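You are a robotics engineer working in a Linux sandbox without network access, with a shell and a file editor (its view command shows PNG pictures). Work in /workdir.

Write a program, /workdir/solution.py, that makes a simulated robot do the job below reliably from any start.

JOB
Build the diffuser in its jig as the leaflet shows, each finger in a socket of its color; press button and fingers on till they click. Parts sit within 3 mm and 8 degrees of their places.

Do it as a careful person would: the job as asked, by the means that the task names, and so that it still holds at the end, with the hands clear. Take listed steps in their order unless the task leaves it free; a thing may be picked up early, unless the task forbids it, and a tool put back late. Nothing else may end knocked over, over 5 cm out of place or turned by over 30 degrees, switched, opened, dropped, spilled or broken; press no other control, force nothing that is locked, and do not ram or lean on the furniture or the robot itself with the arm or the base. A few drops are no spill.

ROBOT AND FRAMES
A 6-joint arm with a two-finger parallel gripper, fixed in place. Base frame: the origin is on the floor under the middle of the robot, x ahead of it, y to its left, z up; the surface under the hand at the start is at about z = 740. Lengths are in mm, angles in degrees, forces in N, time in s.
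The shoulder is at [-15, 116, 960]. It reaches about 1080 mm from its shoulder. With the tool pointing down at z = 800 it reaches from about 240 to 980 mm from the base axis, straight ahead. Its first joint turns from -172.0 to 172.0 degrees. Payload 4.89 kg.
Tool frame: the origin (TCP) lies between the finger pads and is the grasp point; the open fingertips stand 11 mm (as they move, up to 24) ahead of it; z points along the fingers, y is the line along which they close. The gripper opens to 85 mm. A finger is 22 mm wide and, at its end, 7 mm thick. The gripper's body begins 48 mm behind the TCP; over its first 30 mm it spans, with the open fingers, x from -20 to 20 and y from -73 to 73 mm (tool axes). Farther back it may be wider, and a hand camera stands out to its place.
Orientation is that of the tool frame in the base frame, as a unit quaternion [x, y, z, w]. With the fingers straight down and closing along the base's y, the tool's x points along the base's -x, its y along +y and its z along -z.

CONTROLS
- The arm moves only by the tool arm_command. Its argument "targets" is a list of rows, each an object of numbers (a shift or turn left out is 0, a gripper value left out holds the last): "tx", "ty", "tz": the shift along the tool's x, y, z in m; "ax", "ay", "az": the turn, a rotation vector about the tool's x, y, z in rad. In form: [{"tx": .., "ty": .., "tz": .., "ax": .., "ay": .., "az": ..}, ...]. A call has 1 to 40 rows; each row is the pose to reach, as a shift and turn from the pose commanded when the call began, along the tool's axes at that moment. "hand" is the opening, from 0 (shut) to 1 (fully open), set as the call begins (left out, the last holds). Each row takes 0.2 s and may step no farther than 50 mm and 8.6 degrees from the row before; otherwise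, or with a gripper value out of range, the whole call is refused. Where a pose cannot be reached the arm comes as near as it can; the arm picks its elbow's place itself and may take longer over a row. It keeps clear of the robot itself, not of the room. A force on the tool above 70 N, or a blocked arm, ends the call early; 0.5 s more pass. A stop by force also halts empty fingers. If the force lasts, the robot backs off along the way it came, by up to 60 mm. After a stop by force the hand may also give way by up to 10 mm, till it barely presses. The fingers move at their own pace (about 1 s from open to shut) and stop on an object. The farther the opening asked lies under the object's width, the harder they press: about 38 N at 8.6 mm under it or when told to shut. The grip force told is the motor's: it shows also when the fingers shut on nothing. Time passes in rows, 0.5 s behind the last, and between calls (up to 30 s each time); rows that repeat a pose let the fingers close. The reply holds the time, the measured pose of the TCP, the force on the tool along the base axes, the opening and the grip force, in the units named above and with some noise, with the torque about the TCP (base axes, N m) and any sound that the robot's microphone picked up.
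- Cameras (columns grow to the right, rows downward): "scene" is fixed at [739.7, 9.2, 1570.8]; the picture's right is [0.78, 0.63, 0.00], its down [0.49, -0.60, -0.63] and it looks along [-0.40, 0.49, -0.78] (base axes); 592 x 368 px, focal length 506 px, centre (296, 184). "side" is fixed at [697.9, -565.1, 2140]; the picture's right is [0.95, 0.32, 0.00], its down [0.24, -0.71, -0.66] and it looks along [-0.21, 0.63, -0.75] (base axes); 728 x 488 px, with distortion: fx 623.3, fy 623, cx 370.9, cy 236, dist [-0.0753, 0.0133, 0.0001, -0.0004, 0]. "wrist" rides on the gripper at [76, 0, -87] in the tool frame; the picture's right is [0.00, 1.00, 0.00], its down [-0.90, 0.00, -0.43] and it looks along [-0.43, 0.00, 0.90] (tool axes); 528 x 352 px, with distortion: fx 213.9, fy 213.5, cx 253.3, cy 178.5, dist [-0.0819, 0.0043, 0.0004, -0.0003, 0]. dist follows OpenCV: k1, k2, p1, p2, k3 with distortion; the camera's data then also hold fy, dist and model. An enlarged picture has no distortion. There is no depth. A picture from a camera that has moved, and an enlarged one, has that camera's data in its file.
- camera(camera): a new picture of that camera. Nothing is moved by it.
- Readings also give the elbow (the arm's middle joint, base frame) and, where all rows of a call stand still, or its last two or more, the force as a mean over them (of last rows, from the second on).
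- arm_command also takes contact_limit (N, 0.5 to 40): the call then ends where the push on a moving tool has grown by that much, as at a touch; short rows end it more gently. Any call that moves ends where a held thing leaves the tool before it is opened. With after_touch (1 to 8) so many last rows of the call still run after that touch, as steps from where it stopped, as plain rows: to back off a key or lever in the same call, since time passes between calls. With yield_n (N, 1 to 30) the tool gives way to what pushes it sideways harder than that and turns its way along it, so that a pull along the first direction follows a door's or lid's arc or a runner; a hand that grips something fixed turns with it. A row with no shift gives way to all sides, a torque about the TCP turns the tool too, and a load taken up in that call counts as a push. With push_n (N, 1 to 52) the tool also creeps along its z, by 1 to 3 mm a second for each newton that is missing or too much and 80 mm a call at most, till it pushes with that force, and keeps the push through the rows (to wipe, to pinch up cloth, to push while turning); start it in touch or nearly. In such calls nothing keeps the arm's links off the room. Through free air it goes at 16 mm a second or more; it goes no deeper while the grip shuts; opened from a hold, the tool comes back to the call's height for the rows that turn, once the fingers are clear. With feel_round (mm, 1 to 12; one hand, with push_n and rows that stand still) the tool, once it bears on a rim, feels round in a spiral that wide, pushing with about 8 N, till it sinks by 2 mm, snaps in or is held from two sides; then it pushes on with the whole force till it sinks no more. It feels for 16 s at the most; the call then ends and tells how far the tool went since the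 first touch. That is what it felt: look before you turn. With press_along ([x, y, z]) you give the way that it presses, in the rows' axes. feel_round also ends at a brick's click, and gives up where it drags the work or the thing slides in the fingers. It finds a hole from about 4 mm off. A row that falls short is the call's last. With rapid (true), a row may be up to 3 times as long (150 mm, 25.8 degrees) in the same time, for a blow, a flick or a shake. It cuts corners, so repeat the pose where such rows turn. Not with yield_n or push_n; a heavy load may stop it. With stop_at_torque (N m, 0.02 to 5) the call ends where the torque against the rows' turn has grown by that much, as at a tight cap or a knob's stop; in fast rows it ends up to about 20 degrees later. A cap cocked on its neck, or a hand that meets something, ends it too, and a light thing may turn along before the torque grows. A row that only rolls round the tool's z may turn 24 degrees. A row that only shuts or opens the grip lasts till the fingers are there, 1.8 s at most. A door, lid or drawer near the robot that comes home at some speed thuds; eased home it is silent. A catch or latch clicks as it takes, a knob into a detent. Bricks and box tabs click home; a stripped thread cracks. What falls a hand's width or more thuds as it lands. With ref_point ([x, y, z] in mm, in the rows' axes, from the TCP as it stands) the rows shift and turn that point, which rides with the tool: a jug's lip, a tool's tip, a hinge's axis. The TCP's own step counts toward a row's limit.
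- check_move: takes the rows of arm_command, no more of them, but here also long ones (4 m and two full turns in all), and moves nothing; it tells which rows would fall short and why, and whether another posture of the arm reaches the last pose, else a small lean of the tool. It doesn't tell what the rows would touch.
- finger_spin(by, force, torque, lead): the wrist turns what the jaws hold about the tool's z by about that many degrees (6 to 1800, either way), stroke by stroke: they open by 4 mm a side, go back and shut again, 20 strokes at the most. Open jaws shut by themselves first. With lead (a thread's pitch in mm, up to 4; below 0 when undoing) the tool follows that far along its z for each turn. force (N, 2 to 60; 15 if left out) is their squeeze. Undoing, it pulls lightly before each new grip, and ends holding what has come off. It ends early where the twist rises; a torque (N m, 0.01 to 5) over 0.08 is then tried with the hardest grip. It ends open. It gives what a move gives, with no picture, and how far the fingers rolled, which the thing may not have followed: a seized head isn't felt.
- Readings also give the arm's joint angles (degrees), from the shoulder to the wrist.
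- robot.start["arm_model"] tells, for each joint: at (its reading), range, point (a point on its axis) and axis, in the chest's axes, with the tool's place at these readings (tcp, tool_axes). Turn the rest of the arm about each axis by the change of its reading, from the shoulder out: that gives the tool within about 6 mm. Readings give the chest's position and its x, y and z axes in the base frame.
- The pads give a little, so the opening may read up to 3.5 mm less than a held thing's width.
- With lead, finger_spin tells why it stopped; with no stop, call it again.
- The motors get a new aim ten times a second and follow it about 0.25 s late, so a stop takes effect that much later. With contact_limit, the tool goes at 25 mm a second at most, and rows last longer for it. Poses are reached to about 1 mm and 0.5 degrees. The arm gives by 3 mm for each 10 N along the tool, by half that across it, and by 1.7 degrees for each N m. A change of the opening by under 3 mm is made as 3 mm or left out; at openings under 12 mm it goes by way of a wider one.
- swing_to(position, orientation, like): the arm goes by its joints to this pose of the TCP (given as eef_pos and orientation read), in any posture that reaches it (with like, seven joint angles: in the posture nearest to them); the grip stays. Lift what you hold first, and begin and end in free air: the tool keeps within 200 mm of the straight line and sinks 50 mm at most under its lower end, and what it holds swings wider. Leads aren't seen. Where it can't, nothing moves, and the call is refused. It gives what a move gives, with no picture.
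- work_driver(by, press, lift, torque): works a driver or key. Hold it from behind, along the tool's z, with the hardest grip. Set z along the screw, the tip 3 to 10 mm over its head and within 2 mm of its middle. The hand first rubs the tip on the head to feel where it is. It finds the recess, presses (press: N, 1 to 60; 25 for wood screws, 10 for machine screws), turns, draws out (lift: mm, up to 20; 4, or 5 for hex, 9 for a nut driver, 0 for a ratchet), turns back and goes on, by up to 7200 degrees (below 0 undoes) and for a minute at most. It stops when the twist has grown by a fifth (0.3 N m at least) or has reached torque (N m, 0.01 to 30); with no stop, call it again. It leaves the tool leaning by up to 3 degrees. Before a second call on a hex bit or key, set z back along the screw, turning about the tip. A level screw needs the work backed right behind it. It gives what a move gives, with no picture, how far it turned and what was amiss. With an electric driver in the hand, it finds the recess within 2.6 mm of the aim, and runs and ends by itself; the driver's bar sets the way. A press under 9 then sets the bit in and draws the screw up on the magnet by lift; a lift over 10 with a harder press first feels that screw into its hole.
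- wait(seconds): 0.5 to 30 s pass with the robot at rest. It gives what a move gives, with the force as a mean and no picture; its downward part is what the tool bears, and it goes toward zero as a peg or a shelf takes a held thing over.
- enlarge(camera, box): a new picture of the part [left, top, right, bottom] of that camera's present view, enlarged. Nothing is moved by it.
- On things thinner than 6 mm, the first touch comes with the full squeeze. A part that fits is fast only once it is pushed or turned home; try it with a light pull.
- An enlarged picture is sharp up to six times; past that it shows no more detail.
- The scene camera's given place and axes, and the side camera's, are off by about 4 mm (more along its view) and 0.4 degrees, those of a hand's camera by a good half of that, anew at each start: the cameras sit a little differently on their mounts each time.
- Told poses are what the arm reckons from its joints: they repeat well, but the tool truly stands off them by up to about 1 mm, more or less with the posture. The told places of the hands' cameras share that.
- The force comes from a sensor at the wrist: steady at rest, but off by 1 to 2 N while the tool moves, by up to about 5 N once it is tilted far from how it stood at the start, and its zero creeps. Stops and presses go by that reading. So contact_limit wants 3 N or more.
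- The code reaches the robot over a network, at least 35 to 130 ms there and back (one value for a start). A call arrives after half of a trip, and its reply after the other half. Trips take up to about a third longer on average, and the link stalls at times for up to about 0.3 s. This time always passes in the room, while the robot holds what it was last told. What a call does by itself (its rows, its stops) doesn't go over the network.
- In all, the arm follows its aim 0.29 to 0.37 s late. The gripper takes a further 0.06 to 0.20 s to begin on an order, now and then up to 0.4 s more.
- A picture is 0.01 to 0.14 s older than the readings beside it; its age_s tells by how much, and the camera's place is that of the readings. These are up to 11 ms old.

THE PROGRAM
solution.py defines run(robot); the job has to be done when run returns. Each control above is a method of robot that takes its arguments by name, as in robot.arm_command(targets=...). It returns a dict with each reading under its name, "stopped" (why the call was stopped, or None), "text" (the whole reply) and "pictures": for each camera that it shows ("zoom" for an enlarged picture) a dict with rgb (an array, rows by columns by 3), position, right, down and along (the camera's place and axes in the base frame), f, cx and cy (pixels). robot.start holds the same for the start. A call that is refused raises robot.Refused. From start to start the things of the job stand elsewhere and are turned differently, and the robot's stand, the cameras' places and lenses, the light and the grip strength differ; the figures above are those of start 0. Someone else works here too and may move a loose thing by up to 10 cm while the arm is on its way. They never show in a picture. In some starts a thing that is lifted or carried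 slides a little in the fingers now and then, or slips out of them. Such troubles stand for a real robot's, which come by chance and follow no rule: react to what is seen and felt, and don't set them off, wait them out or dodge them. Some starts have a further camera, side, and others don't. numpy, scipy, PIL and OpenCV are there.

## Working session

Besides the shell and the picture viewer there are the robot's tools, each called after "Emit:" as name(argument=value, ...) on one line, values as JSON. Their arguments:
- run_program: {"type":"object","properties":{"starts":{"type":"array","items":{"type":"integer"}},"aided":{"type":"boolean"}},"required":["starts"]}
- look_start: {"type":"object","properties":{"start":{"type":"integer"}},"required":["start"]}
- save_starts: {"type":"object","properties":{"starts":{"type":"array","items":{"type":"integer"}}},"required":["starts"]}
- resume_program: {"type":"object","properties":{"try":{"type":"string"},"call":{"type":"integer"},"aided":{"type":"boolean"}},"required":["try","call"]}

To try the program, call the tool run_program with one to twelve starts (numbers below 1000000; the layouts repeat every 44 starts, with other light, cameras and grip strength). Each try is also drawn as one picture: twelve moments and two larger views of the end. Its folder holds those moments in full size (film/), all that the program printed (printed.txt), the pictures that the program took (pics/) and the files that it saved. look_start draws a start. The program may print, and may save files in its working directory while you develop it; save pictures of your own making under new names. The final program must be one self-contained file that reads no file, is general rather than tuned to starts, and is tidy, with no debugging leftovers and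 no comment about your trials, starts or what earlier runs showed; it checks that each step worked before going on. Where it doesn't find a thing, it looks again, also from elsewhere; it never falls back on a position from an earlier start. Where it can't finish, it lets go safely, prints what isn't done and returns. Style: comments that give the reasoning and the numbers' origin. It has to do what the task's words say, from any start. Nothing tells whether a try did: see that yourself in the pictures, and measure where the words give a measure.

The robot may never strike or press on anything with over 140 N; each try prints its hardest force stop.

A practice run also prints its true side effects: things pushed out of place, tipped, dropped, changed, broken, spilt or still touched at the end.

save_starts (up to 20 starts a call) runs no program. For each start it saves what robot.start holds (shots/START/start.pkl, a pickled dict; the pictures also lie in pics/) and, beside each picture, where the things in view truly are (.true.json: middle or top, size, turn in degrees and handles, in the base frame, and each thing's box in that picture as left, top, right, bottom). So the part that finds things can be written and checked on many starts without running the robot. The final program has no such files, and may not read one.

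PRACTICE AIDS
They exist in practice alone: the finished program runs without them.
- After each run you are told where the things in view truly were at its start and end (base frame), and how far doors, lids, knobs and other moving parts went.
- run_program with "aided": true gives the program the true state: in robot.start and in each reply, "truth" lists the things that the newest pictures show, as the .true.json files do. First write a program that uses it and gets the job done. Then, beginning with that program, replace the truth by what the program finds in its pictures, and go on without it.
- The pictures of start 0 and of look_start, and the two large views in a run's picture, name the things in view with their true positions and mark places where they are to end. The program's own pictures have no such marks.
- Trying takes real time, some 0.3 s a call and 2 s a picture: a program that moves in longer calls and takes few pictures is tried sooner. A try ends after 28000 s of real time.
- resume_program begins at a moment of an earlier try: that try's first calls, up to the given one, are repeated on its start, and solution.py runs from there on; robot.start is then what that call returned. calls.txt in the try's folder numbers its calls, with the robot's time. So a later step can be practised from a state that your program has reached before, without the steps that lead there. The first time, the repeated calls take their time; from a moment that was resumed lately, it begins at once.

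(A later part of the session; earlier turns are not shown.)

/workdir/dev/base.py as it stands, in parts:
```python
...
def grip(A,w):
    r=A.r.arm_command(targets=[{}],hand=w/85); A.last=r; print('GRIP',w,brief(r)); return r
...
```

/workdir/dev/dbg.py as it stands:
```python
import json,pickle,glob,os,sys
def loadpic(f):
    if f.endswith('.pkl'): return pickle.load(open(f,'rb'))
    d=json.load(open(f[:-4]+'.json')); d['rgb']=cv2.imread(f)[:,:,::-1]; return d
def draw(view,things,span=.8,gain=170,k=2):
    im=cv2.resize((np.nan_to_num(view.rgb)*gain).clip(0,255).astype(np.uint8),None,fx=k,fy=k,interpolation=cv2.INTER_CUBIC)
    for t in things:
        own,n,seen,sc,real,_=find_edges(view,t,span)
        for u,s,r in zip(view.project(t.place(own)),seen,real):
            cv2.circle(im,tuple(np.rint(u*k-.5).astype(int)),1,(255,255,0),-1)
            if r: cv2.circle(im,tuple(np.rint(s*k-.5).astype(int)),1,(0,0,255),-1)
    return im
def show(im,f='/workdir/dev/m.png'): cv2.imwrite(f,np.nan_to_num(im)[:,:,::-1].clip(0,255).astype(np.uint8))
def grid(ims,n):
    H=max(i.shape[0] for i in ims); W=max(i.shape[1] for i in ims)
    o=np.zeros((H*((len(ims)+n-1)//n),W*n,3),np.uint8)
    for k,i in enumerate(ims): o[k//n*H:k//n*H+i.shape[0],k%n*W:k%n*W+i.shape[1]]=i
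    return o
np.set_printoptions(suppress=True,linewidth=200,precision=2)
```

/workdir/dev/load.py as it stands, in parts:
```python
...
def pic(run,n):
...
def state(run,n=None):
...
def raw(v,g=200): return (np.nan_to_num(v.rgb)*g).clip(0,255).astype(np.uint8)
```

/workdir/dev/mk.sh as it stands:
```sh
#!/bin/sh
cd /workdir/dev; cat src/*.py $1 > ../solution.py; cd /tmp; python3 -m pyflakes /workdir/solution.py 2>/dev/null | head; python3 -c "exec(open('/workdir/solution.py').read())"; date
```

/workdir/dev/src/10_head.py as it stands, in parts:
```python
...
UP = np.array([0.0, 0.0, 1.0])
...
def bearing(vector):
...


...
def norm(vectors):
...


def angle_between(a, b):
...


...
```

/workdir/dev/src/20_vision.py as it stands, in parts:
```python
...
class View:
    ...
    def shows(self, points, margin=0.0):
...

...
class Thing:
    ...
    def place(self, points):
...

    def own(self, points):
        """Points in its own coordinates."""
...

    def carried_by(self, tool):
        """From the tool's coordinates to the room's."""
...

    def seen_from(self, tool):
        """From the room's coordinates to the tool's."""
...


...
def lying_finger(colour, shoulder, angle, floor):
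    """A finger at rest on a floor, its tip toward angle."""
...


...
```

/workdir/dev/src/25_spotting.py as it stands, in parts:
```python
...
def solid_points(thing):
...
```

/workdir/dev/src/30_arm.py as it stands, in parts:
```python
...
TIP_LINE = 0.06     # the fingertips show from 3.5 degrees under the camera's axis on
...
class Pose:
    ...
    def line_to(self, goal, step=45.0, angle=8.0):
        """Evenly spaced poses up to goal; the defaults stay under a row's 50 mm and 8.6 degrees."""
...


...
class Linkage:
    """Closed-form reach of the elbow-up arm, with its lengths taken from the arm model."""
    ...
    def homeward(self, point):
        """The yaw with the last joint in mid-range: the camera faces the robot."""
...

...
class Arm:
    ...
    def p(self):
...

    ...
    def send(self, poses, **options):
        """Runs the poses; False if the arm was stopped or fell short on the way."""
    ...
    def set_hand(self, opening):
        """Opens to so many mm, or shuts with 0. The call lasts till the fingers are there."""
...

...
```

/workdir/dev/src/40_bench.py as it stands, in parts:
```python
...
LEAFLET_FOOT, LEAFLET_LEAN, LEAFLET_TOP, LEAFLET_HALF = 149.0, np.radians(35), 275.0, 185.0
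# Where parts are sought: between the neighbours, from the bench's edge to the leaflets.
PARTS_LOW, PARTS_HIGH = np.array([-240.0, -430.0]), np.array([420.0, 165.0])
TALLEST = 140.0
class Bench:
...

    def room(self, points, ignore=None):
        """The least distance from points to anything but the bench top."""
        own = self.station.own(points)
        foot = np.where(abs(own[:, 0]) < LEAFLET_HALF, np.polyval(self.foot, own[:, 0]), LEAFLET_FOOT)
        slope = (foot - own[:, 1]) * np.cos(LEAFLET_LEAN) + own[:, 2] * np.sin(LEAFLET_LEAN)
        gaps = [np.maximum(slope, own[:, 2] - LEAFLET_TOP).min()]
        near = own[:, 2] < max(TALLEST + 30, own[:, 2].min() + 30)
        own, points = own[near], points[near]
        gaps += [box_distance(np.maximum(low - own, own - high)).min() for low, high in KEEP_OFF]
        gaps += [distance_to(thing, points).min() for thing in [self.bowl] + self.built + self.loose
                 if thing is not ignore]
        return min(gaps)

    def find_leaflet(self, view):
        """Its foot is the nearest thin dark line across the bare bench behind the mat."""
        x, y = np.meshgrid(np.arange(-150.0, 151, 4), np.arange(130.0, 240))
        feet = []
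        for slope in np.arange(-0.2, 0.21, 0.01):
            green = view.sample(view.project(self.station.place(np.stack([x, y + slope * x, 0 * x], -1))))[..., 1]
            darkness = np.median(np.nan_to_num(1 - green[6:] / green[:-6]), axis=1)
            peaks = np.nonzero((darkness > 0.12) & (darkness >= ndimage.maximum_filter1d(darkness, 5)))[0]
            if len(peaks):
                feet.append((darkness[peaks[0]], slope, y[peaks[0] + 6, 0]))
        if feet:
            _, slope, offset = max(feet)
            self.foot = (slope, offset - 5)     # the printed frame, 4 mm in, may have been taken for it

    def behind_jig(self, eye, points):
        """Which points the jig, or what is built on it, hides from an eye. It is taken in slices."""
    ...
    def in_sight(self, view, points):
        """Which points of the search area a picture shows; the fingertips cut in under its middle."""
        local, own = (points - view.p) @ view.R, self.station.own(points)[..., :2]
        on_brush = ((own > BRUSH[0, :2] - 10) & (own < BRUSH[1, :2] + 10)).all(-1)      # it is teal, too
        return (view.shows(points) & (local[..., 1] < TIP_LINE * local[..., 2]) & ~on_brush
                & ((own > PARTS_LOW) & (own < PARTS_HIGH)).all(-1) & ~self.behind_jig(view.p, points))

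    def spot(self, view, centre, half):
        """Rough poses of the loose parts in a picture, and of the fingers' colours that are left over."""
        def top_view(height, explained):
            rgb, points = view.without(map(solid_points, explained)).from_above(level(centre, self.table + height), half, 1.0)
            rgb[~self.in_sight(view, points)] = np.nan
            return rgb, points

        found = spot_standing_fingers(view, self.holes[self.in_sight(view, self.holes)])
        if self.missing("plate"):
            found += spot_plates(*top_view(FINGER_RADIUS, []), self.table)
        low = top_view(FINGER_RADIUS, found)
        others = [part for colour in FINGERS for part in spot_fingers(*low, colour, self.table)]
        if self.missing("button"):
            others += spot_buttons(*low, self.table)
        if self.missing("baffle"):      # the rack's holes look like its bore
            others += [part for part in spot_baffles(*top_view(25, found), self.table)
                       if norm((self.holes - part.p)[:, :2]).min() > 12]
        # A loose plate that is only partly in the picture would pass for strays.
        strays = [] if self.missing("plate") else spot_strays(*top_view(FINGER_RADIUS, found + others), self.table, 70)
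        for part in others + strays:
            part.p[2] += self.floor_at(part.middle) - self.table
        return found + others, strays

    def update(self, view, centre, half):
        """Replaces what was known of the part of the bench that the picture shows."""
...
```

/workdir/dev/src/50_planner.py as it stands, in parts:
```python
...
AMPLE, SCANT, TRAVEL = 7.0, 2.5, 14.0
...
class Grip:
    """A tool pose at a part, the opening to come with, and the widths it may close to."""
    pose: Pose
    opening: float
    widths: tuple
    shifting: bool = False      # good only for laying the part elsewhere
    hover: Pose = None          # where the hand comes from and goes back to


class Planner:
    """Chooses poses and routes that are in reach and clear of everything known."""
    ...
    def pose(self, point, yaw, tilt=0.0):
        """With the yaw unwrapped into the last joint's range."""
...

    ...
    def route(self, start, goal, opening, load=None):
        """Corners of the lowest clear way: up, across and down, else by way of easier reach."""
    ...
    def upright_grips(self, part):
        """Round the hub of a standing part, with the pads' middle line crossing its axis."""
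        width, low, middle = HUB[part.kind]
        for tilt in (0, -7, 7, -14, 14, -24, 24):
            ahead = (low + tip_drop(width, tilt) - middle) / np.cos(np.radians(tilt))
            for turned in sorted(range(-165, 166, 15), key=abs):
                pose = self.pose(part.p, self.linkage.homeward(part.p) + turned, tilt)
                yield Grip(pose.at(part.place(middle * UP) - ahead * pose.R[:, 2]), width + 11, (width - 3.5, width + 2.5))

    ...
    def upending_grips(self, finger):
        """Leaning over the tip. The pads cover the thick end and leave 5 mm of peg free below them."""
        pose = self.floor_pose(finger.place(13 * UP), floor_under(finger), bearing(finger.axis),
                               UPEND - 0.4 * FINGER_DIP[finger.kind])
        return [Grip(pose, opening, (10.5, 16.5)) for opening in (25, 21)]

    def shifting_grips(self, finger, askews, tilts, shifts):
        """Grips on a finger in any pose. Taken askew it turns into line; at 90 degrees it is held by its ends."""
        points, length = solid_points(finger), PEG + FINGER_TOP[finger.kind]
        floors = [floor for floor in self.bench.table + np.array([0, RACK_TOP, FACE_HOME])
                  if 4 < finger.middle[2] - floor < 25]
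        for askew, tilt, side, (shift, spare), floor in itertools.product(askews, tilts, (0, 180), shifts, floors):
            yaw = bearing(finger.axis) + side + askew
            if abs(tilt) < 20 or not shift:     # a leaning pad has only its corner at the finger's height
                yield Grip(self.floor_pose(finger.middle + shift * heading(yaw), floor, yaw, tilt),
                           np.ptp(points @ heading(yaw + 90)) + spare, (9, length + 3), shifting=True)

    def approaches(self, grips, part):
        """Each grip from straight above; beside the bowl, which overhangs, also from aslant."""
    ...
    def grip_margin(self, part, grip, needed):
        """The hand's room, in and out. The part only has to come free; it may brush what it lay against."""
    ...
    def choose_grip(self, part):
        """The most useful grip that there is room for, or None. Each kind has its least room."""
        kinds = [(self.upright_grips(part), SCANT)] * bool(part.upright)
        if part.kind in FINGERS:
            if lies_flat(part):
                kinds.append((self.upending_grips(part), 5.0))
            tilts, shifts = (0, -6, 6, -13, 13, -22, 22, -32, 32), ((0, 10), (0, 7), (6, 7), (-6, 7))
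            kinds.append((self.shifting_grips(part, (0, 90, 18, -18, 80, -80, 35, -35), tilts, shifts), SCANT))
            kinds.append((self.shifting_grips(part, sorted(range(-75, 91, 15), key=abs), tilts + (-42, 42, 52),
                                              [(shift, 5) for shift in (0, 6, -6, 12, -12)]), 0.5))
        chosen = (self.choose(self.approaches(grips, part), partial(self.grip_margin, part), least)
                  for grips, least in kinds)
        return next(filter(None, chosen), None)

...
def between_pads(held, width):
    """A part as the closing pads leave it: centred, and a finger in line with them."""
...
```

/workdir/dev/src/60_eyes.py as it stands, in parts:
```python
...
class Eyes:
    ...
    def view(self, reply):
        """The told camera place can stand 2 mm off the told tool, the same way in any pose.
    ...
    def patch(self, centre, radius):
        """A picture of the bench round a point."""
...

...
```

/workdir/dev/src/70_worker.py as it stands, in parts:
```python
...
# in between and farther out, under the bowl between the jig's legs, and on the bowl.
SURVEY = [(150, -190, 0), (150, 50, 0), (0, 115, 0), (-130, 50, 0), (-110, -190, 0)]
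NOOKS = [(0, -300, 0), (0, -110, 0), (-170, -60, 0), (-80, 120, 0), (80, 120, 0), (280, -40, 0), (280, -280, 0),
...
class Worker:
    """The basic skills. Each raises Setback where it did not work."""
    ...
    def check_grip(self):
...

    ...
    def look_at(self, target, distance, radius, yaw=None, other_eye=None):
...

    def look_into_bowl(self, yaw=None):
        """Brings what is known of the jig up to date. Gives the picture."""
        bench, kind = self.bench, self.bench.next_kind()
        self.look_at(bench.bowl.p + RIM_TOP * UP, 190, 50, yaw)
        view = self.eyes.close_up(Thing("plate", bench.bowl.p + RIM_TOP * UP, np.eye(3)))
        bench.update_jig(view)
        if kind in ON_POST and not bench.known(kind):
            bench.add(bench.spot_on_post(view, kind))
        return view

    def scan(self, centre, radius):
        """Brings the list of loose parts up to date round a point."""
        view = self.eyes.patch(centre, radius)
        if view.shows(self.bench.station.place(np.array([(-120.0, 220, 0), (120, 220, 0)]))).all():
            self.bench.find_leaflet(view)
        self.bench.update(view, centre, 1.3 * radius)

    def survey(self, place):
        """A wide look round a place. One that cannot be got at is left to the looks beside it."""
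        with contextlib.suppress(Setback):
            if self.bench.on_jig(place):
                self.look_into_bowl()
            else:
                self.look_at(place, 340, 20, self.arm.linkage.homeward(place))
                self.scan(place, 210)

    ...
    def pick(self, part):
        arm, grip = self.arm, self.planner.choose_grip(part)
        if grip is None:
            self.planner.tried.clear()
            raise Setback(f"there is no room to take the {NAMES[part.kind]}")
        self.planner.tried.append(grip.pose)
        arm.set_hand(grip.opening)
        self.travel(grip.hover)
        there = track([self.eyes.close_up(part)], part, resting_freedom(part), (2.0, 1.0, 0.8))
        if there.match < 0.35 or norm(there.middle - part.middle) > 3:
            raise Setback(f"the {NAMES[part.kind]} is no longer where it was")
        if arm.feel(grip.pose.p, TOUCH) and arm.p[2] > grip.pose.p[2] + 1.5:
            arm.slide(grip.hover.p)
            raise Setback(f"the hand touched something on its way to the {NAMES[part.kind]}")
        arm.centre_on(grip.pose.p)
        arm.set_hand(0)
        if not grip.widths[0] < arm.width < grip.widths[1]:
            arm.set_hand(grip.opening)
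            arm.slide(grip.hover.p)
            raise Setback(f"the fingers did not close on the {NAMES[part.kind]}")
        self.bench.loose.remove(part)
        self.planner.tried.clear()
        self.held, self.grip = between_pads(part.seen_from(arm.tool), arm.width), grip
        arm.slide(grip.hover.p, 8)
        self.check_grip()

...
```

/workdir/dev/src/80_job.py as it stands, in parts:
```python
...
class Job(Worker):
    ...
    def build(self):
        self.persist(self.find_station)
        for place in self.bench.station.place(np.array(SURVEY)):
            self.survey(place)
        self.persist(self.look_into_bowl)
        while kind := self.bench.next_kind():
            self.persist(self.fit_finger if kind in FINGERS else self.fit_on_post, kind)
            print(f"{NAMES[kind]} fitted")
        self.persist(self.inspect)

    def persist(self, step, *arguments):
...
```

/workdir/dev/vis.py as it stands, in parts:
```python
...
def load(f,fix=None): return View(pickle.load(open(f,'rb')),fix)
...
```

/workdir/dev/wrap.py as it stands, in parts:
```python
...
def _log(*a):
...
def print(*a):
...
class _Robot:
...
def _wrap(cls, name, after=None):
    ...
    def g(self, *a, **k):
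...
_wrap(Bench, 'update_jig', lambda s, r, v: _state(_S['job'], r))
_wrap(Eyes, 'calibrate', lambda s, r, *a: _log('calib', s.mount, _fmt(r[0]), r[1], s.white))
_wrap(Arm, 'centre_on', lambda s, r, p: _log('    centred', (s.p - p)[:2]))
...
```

View /workdir/dev/m.png

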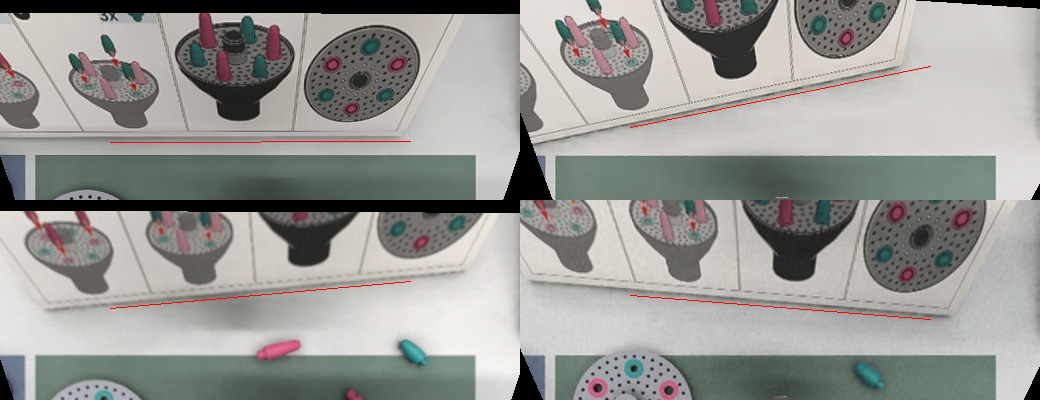

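```bash
cd /workdir/dev; cat > ed.py <<'EOF'
def sub(f,a,b,n=1):
    f='/workdir/dev/'+f; s=open(f).read(); assert s.count(a)>=1,(f,a); open(f,'w').write(s.replace(a,b,n))
def cut(f,a,b,new):
    f='/workdir/dev/'+f; s=open(f).read(); i=s.index(a); j=s.index(b,i); open(f,'w').write(s[:i]+new+s[j:])
EOF
python3 - <<'EOF'
from ed import *
sub('src/40_bench.py','''# Where parts are sought: between the neighbours, from the bench's edge to the leaflets.
PARTS_LOW, PARTS_HIGH = np.array([-240.0, -430.0]), np.array([420.0, 165.0])''','''# Where parts are sought: between the neighbours, from the bench's edge to the leaflets.
PARTS_LEFT, PARTS_RIGHT, PARTS_FRONT = -240.0, 420.0, -430.0''')
sub('src/40_bench.py','''        foot = np.where(abs(own[:, 0]) < LEAFLET_HALF, np.polyval(self.foot, own[:, 0]), LEAFLET_FOOT)
        slope = (foot - own[:, 1])''','''        slope = (self.leaflet_foot(own[:, 0]) - own[:, 1])''')
sub('src/40_bench.py','''    def room(self, points''','''    def leaflet_foot(self, x):
        foot = np.polyval(self.foot, x)
        return np.where(abs(x) < LEAFLET_HALF, foot, np.clip(foot, LEAFLET_FOOT - 20, LEAFLET_FOOT))

    def room(self, points''')
sub('src/40_bench.py','np.arange(-0.2, 0.21, 0.01)','np.arange(-0.3, 0.31, 0.01)')
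sub('src/40_bench.py','np.arange(130.0, 240))','np.arange(125.0, 250))')
cut('src/40_bench.py','        return (view.shows(points) & (local','    def spot(self','''        # The leaflets show pink and teal pictures from about 20 mm above their foot on.
        x, y = np.moveaxis(own, -1, 0)
        in_area = (x > PARTS_LEFT) & (x < PARTS_RIGHT) & (y > PARTS_FRONT) & (y < self.leaflet_foot(x) + 14)
        return (view.shows(points) & (local[..., 1] < TIP_LINE * local[..., 2]) & in_area & ~on_brush
                & ~self.behind_jig(view.p, points))

''')
cut('src/70_worker.py','        view = self.eyes.patch(centre, radius)\n        if view.shows','\n    def survey','''        self.bench.update(self.eyes.patch(centre, radius), centre, 1.3 * radius)
''')
sub('src/70_worker.py','    def look_into_bowl(self','''    def find_leaflet(self):
        behind = self.bench.station.place(np.array([0.0, LEAFLET_FOOT, 0.0]))
        self.look_at(behind, 340, 20, self.arm.linkage.homeward(behind))
        self.bench.find_leaflet(self.eyes.patch(self.bench.station.place(np.array([0.0, 185.0, 0.0])), 165))

    def look_into_bowl(self''')
sub('src/70_worker.py','SURVEY = [(150, -190, 0), (150, 50, 0), (0, 115, 0), (-130, 50, 0), (-110, -190, 0)]','SURVEY = [(0, 115, 0), (150, 50, 0), (150, -190, 0), (-110, -190, 0), (-130, 50, 0)]')
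sub('src/80_job.py','        self.persist(self.find_station)\n','        self.persist(self.find_station)\n        self.persist(self.find_leaflet)\n')
sub('wrap.py',"_wrap(Eyes, 'calibrate'","_wrap(Bench, 'find_leaflet', lambda s, r, v: _log('foot', s.foot))\n_wrap(Eyes, 'calibrate'")
EOF
./lg 015_start63 203 240 200 | grep -v "  \. {" ; grep -c touch_down ../runs/015_*/log.txt; grep -c "study" ../runs/015_*/log.txt; grep -h "pick <" ../runs/015_start44/log.txt | wc -l
```

```text
[204 362.2] track <pink [406.1 453.51 747.73] ax[ 0.92 0.37 -0.09] x-160 m0.87> d [ 0. 0.4 -0.1] dax [0. 0.01] true-own [ 1.1 -0.6 0.5] tilt 95 yaw 21.0
[205 362.2] . {'contact_limit': 5.0} [414.7, 463.7, 766.1] F [0.3, -0.8, 0.5] w 49.5 0.1 []
[206 364.2] . {'hand': 0.0} [411.1, 467.1, 767.1] F [-10.3, 8.6, 2.6] w 25.4 24.5 []
[207 365.7] . {} [414.7, 463.4, 794.4] F [0.9, -0.7, -0.3] w 0.0 19.5 ['stopped in row 5: the held thing left the tool; the commanded pose is now the measured one']
[208 367.1] . {'hand': 0.3} [414.6, 463.4, 794.5] F [0.7, -0.5, -0.3] w 26.1 0.0 []
[209 369.9] PRINT trying again: the long finger slipped out of the hand
[209 369.9] fit_finger pink
[209 369.9] search pink
[209 369.9] survey [409.92 449.33 739.71]
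[211 374.4] loose [('teal', -193, 20), ('teal', -97, 85), ('pink', 117, -41), ('teal', 116, -164)]
[213 377.2] loose [('teal', -193, 20), ('teal', -97, 85), ('teal', 116, -164), ('pink', 117, -42)]
[214 377.2] track <pink [450.56 440.87 759.59] ax[-0.99 0.09 -0.09] x-0 m0.99> d [0. 2.5 1.6] dax [ 0. -0.09] true-own [ 0.1 -0.1 0.6] tilt 96 yaw -87.0
[214 377.2] track <pink [423.27 442.94 759.86] ax[ 0.99 -0.08 -0.09] x-180 m0.31> d [-0. -0.4 -1.4] dax [-0. -0.08] true-own [0. 0.1 0.3] tilt 96 yaw -87.0
[214 377.2] study <pink [452.17 443.33 759.73] ax[-1. 0. -0.09] x-0 m0.00> <pink [450.56 440.87 759.59] ax[-0.99 0.09 -0.09] x-0 m0.99>
[216 379.8] track <pink [450.48 440.78 759.68] ax[-0.99 0.09 -0.09] x0 m1.00> d [-0.1 0.1 0.1] dax [-0. -0.] true-own [ 0.2 -0. 0.5] tilt 96 yaw -87.0
[216 379.8] track <pink [450.46 440.81 760.26] ax[-0.99 0.09 -0.1 ] x2 m0.99> d [-0.6 -0. -0. ] dax [0.02 0. ] true-own [ 0.2 -0. 0.2] tilt 96 yaw -87.0
[216 379.8] track <pink [450.46 440.81 760.26] ax[-0.99 0.09 -0.1 ] x-4 m0.99> d [ 0.8 -0.2 -0.3] dax [0.07 0.02] true-own [ 0.2 -0. 0.2] tilt 96 yaw -87.0
[216 379.8] track <pink [423.1 443.24 757.39] ax[ 0.99 -0.08 0.11] x-21 m0.43> d [ 2.6 -0.4 0.4] dax [-0.08 0.03] true-own [ 0.2 -0.1 0. ] tilt 96 yaw -87.0
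[216 379.8] track <pink [450.46 440.81 760.27] ax[-0.99 0.09 -0.1 ] x-4 m0.99> d [ 0.2 -0.4 1. ] dax [0.1 0.03] true-own [ 0.2 -0. 0.2] tilt 96 yaw -87.0
[216 379.8] track <pink [423.11 443.27 757.34] ax[ 0.99 -0.08 0.11] x22 m0.43> d [ 3. -0.4 -0.9] dax [-0.11 0.04] true-own [ 0.2 -0.2 0.1] tilt 96 yaw -87.0
[216 379.8] track <pink [450.46 440.81 760.27] ax[-0.99 0.09 -0.1 ] x-4 m0.99> d [-1.5 -0.7 -1.2] dax [0.11 0.05] true-own [ 0.2 -0. 0.2] tilt 96 yaw -87.0
[216 379.8] track <pink [423.13 443.27 757.4 ] ax[ 0.99 -0.08 0.12] x-5 m0.44> d [ 1.6 -0.7 1.4] dax [-0.13 0.06] true-own [ 0.2 -0.2 -0. ] tilt 96 yaw -87.0
[216 379.8] grip G(P([436.79 442.02 776.8 ] 265 0.0) open 54 shift way [ 0. 0. 28.])
[216 379.8] pick <pink [450.48 440.78 759.68] ax[-0.99 0.09 -0.09] x0 m1.00>
[217 379.8] . {'hand': np.float64(0.64)} [506.7, 509.3, 831.4] F [-0.2, 0.8, 0.7] w 55.0 0.0 []
[219 386.9] track <pink [450.47 440.97 759.69] ax[-0.99 0.08 -0.09] x0 m1.00> d [-0. -0.2 0. ] dax [-0. 0.01] true-own [ 0.2 -0.1 0.5] tilt 96 yaw -87.0
[220 386.9] . {'contact_limit': 5.0} [436.9, 442.0, 777.0] F [0.1, -0.1, 0.4] w 55.0 0.0 []
[221 388.9] . {'hand': 0.0} [436.9, 442.1, 777.0] F [0.2, -0.1, 0.3] w 44.1 24.4 []
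[222 392.7] set_aside
[224 400.2] . {'contact_limit': 4.0} [237.3, 407.6, 765.0] F [1.1, -0.6, 0.7] w 44.1 24.9 ['stopped in row 10']
[224 402.9] let_go 45
[225 402.9] . {'hand': 0.6} [236.2, 407.3, 765.2] F [0.4, -0.3, 0.4] w 51.1 0.1 []
[228 407.7] loose [('teal', -193, 20), ('teal', -97, 85), ('pink', 0, -210), ('teal', 116, -162)]
[229 407.7] track <pink [250.6 410.87 747.76] ax[-0.96 -0.25 -0.09] x20 m0.96> d [ 0. 1.4 -0.5] dax [ 0. -0.1] true-own [-0.3 -0.4 0.4] tilt 95 yaw -68.0
[229 407.7] track <pink [224.08 403.91 747.67] ax[ 0.96 0.28 -0.09] x-160 m0.43> d [0. 1.1 0.6] dax [ 0. -0.06] true-own [-0.3 -0.8 0.5] tilt 95 yaw -68.0
[229 407.7] grip G(P([229.77 405.5 766.01] 194 -42.0) open 25 way [ 0. 0. 28.])
[229 407.7] pick <pink [250.6 410.87 747.76] ax[-0.96 -0.25 -0.09] x20 m0.96>
[230 407.7] . {'hand': 0.29} [226.2, 444.2, 899.9] F [0.0, 0.3, 0.1] w 25.4 0.0 []
[232 414.0] track <pink [251.15 410.48 747.79] ax[-0.96 -0.25 -0.09] x20 m1.00> d [ 0. 0.5 -0.4] dax [0. 0.] true-own [-0.8 -0. 0.4] tilt 95 yaw -68.0
[233 414.0] . {'contact_limit': 5.0} [229.5, 405.0, 765.5] F [0.4, -0.4, 0.2] w 25.4 0.1 []
[237 419.2] . {'hand': 0.0} [230.1, 405.5, 765.4] F [1.3, -0.9, 0.1] w 13.7 25.3 []
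[238 422.2] stand_in_rack
[240 426.6] track <pink [438.17 361.03 790.41] ax[ 0.01 -0. 1. ] x14 m1.00> d [0.4 0.1 0.5] dax [0.01 0. ] true-own [-0.3 -0. -0.2] tilt 0 yaw -132.0
[240 426.6] track <pink [438.17 361.04 790.42] ax[ 0.01 -0. 1. ] x14 m1.00> d [0.4 0.1 0.5] dax [0.01 0. ] true-own [-0.3 -0. -0.2] tilt 0 yaw -132.0
[240 426.6] touch_down P([457.03 365.91 771.3 ] 194 52.9) 787.2956012488938
../runs/015_start44/log.txt:15
../runs/015_start49/log.txt:15
../runs/015_start52/log.txt:1
../runs/015_start57/log.txt:15
../runs/015_start62/log.txt:15
../runs/015_start63/log.txt:18
../runs/015_start44/log.txt:0
../runs/015_start49/log.txt:0
../runs/015_start52/log.txt:0
../runs/015_start57/log.txt:0
../runs/015_start62/log.txt:0
../runs/015_start63/log.txt:1
19
```

```bash
cd /workdir/dev; ./lg 015_start63 198 203 200 | grep -E "grip|loose"; cat > t.py <<'EOF'
exec(open('/workdir/dev/load.py').read())
b=state('015_start63',201); s=pickle.load(open('/workdir/shots/19/start.pkl','rb')); P=Planner(Linkage(s),b)
b.loose=[p for p in b.loose if p.kind!='pink']; p=lying_finger('pink',np.array([406.1,453.5,0]),bearing([.92,.37]),b.table); b.loose.append(p)
print(b.station.own(p.place(np.array([[0,0,-8.],[0,0,35]]))), b.room(solid_points(p),p))
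tilts, shifts = (0, -6, 6, -13, 13, -22, 22, -32, 32,-42,42,52), [(s,5) for s in (0,6,-6,12,-12)]
for a in (0,15,-15,30,-30,45,-45,60,-60,75,-75,90):
    R=[(round(P.grip_margin(p,g,0),1),g.pose.tilt,round(g.pose.yaw),round(b.room(solid_points(between_pads(p.seen_from(g.pose),14 if abs(a)<60 else 44).carried_by(g.pose)),p),1)) for g in P.approaches(P.shifting_grips(p,[a],tilts,shifts),p)]
    print(a,[tuple(map(float,r)) for r in sorted(R)[::-1][:3]])
v=pic('015_start63',204); show(np.hstack([raw(v),cv2.resize(raw(pic('015_start63',200)),tuple(map(int,v.size)))]))
EOF
python3 t.py
```

```text
[198 338.9] loose [('teal', -193, 20), ('teal', -97, 85), ('pink', 92, -44), ('teal', 116, -164)]
[200 345.5] loose [('teal', -193, 20), ('teal', -97, 85), ('pink', 93, -45), ('teal', 116, -164)]
[201 345.5] grip G(P([414.77 464.09 766.66] 306 -13.0) open 50 shift way [ 0. 0. 28.])
[[ 83.76 -64.76   8.72]
 [100.53 -25.34   4.97]] 1.7906571409824608
0 [(-3.0, 52.0, 382.0, 1.8), (-3.0, 52.0, 382.0, 1.8), (-4.2, 42.0, 382.0, 1.8)]
15 [(-3.0, -13.0, 217.0, 6.8), (-3.0, -13.0, 217.0, 6.8), (-4.0, -6.0, 217.0, 6.8)]
-15 [(-3.7, 32.0, 187.0, -2.2), (-3.7, 32.0, 187.0, -2.2), (-3.7, -32.0, 367.0, -2.2)]
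30 [(-5.9, 13.0, 232.0, 8.1), (-5.9, 13.0, 232.0, 8.1), (-5.9, -13.0, 52.0, 8.1)]
-30 [(-3.0, 32.0, 172.0, -4.8), (-3.0, 32.0, 172.0, -4.8), (-3.0, -32.0, 352.0, -4.8)]
45 [(-5.1, 13.0, 247.0, 4.6), (-5.1, 13.0, 247.0, 4.6), (-5.1, 13.0, 247.0, 4.6)]
-45 [(-1.6, 22.0, 157.0, -6.1), (-1.6, 22.0, 157.0, -6.1), (-1.6, -22.0, 337.0, -6.1)]
60 [(-3.4, 6.0, 262.0, 1.8), (-3.4, 6.0, 262.0, 1.8), (-3.4, -6.0, 82.0, 1.8)]
-60 [(5.5, 13.0, 142.0, 1.8), (5.5, -13.0, 322.0, 1.8), (3.5, 32.0, 142.0, 1.8)]
75 [(-2.0, 13.0, 97.0, 1.8), (-2.0, 13.0, 97.0, 1.8), (-2.0, -6.0, 277.0, 1.8)]
-75 [(8.7, 13.0, 127.0, 1.8), (8.7, -13.0, 307.0, 1.8), (5.7, -6.0, 307.0, 1.8)]
90 [(2.6, 0.0, 292.0, 1.8), (2.0, 6.0, 112.0, 1.8), (2.0, -6.0, 292.0, 1.8)]
```

View /workdir/dev/m.png

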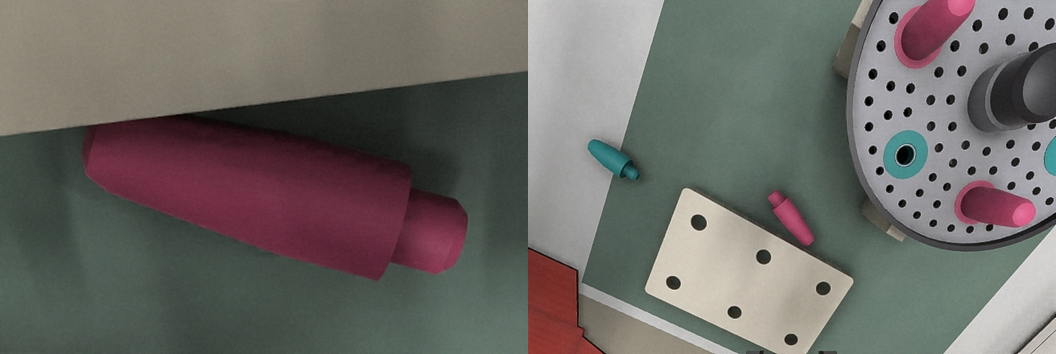

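```bash
cd /workdir/dev; python3 - <<'EOF'
from ed import *
sub('src/50_planner.py','width + 11, (width - 3.5, width + 2.5))','width + 11, [width])')
sub('src/50_planner.py','Grip(pose, opening, (10.5, 16.5))','Grip(pose, opening, [14])')
sub('src/50_planner.py','spare, (9, length + 3), shifting=True)','spare, [14, length], shifting=True)')
sub('src/50_planner.py','    widths: tuple\n','    widths: list\n')
cut('src/50_planner.py','            tilts, shifts = (0, -6','        chosen = (','''            tilts, shifts = (0, -6, 6, -13, 13, -22, 22, -32, 32), ((0, 10), (0, 7), (6, 7), (-6, 7))
            kinds.append((self.shifting_grips(part, (0, 90, 18, -18, 35, -35), tilts, shifts), SCANT))
            # In a tight corner: more lean, more shift, less to spare, and at last any angle.
            tilts, shifts = tilts + (-42, 42, 52), [(shift, 5) for shift in (0, 6, -6, 12, -12)]
            kinds += [(self.shifting_grips(part, askews, tilts, shifts), 0.5)
                      for askews in ((0, 90, 15, -15, 30, -30), (83, -83, 45, -45, 60, -60, 72, -72))]
''')
sub('src/70_worker.py','''        if not grip.widths[0] < arm.width < grip.widths[1]:
''','''        if not any(-4 < arm.width - width < 2.5 for width in grip.widths):      # on nothing, or wedged askew
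''')
EOF
cat >> wrap.py <<'EOF'
EOF
cat > drop.py <<'EOF'

# ---- development only: deliberate drops at random moments of a carry
import random as _random
_travel = Worker.travel
_D = {'rng': None, 'n': 0}
def _travel2(self, goal):
    if _D['rng'] is None: _D['rng'] = _random.Random(int(np.asarray(self.robot.start['pictures']['wrist']['rgb']).sum()))
    rng = _D['rng']
    if self.held and goal is not None and self.held.kind in DROP_KINDS and _D['n'] < DROP_MAX and rng.random() < DROP_P:
        corners = self.planner.route(self.arm.pose, goal, self.arm.opening, self.held)
        poses, last = [], self.arm.pose
        for corner in corners:
            if norm(corner.p - last.p) + abs(corner.yaw - last.yaw) + abs(corner.tilt - last.tilt) > 0.5:
                poses += last.line_to(corner, 35) + [corner] * 2; last = corner
        if len(poses) > 3:
            k = rng.randrange(1, len(poses)); _D['n'] += 1
            self.arm.send(poses[:k] + [poses[k - 1]]); self.check_grip()
            w = self.arm.opening; lost = self.held.carried_by(self.arm.tool)
            builtins.print(_S['n'], 'DROP', lost.kind, self.bench.station.own(lost.p).round(), 'tilt', round(angle_between(lost.axis, UP)))
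            _log('DROP', lost.kind, self.bench.station.own(lost.p).round())
            self.arm.set_hand(w + 6); self.arm.set_hand(0); self.arm.opening = w; self.check_grip()
    return _travel(self, goal)
Worker.travel = _travel2
EOF
(cat wrap.py; echo "DROP_KINDS, DROP_MAX, DROP_P = FINGERS, 6, 0.25"; cat drop.py) > w2.py; ./mk.sh w2.py
```

```text
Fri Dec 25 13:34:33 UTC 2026
```

```bash
cd /workdir; ls; ls dev dev/src; wc -l dev/src/*.py solution.py; cat dev/mk.sh; cat dev/drop.py
```

```text
dev
pics
runs
shots
solution.py
start0
dev:
al.pkl
base.py
dbg.py
drop.py
drops.py
e1.py
e2.py
e3.py
ed.py
fix7.npy
g1.py
g2.py
g3.py
lg
load.py
m.png
m1.png
m2.png
mk.sh
mont.py
src
src_v1
stats.py
t.py
t1.py
t10.py
t11.py
t12.py
t13.py
t14.py
t15.py
t16.py
t17.py
t2.py
t3.py
t4.py
t5.py
t6.py
t7.py
t8.py
t9.py
tile.py
vis.py
w2.py
wrap.py
x1.py

dev/src:
10_head.py
20_vision.py
25_spotting.py
30_arm.py
40_bench.py
50_planner.py
60_eyes.py
70_worker.py
80_job.py
   102 dev/src/10_head.py
   329 dev/src/20_vision.py
   144 dev/src/25_spotting.py
   209 dev/src/30_arm.py
   202 dev/src/40_bench.py
   239 dev/src/50_planner.py
    85 dev/src/60_eyes.py
   268 dev/src/70_worker.py
   276 dev/src/80_job.py
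  1962 solution.py
  3816 total
#!/bin/sh
cd /workdir/dev; cat src/*.py $1 > ../solution.py; cd /tmp; python3 -m pyflakes /workdir/solution.py 2>/dev/null | head; python3 -c "exec(open('/workdir/solution.py').read())"; date

# ---- development only: deliberate drops at random moments of a carry
import random as _random
_travel = Worker.travel
_D = {'rng': None, 'n': 0}
def _travel2(self, goal):
    if _D['rng'] is None: _D['rng'] = _random.Random(int(np.asarray(self.robot.start['pictures']['wrist']['rgb']).sum()))
    rng = _D['rng']
    if self.held and goal is not None and self.held.kind in DROP_KINDS and _D['n'] < DROP_MAX and rng.random() < DROP_P:
        corners = self.planner.route(self.arm.pose, goal, self.arm.opening, self.held)
        poses, last = [], self.arm.pose
        for corner in corners:
            if norm(corner.p - last.p) + abs(corner.yaw - last.yaw) + abs(corner.tilt - last.tilt) > 0.5:
                poses += last.line_to(corner, 35) + [corner] * 2; last = corner
        if len(poses) > 3:
            k = rng.randrange(1, len(poses)); _D['n'] += 1
            self.arm.send(poses[:k] + [poses[k - 1]]); self.check_grip()
            w = self.arm.opening; lost = self.held.carried_by(self.arm.tool)
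            builtins.print(_S['n'], 'DROP', lost.kind, self.bench.station.own(lost.p).round(), 'tilt', round(angle_between(lost.axis, UP)))
            _log('DROP', lost.kind, self.bench.station.own(lost.p).round())
            self.arm.set_hand(w + 6); self.arm.set_hand(0); self.arm.opening = w; self.check_grip()
    return _travel(self, goal)
Worker.travel = _travel2
```

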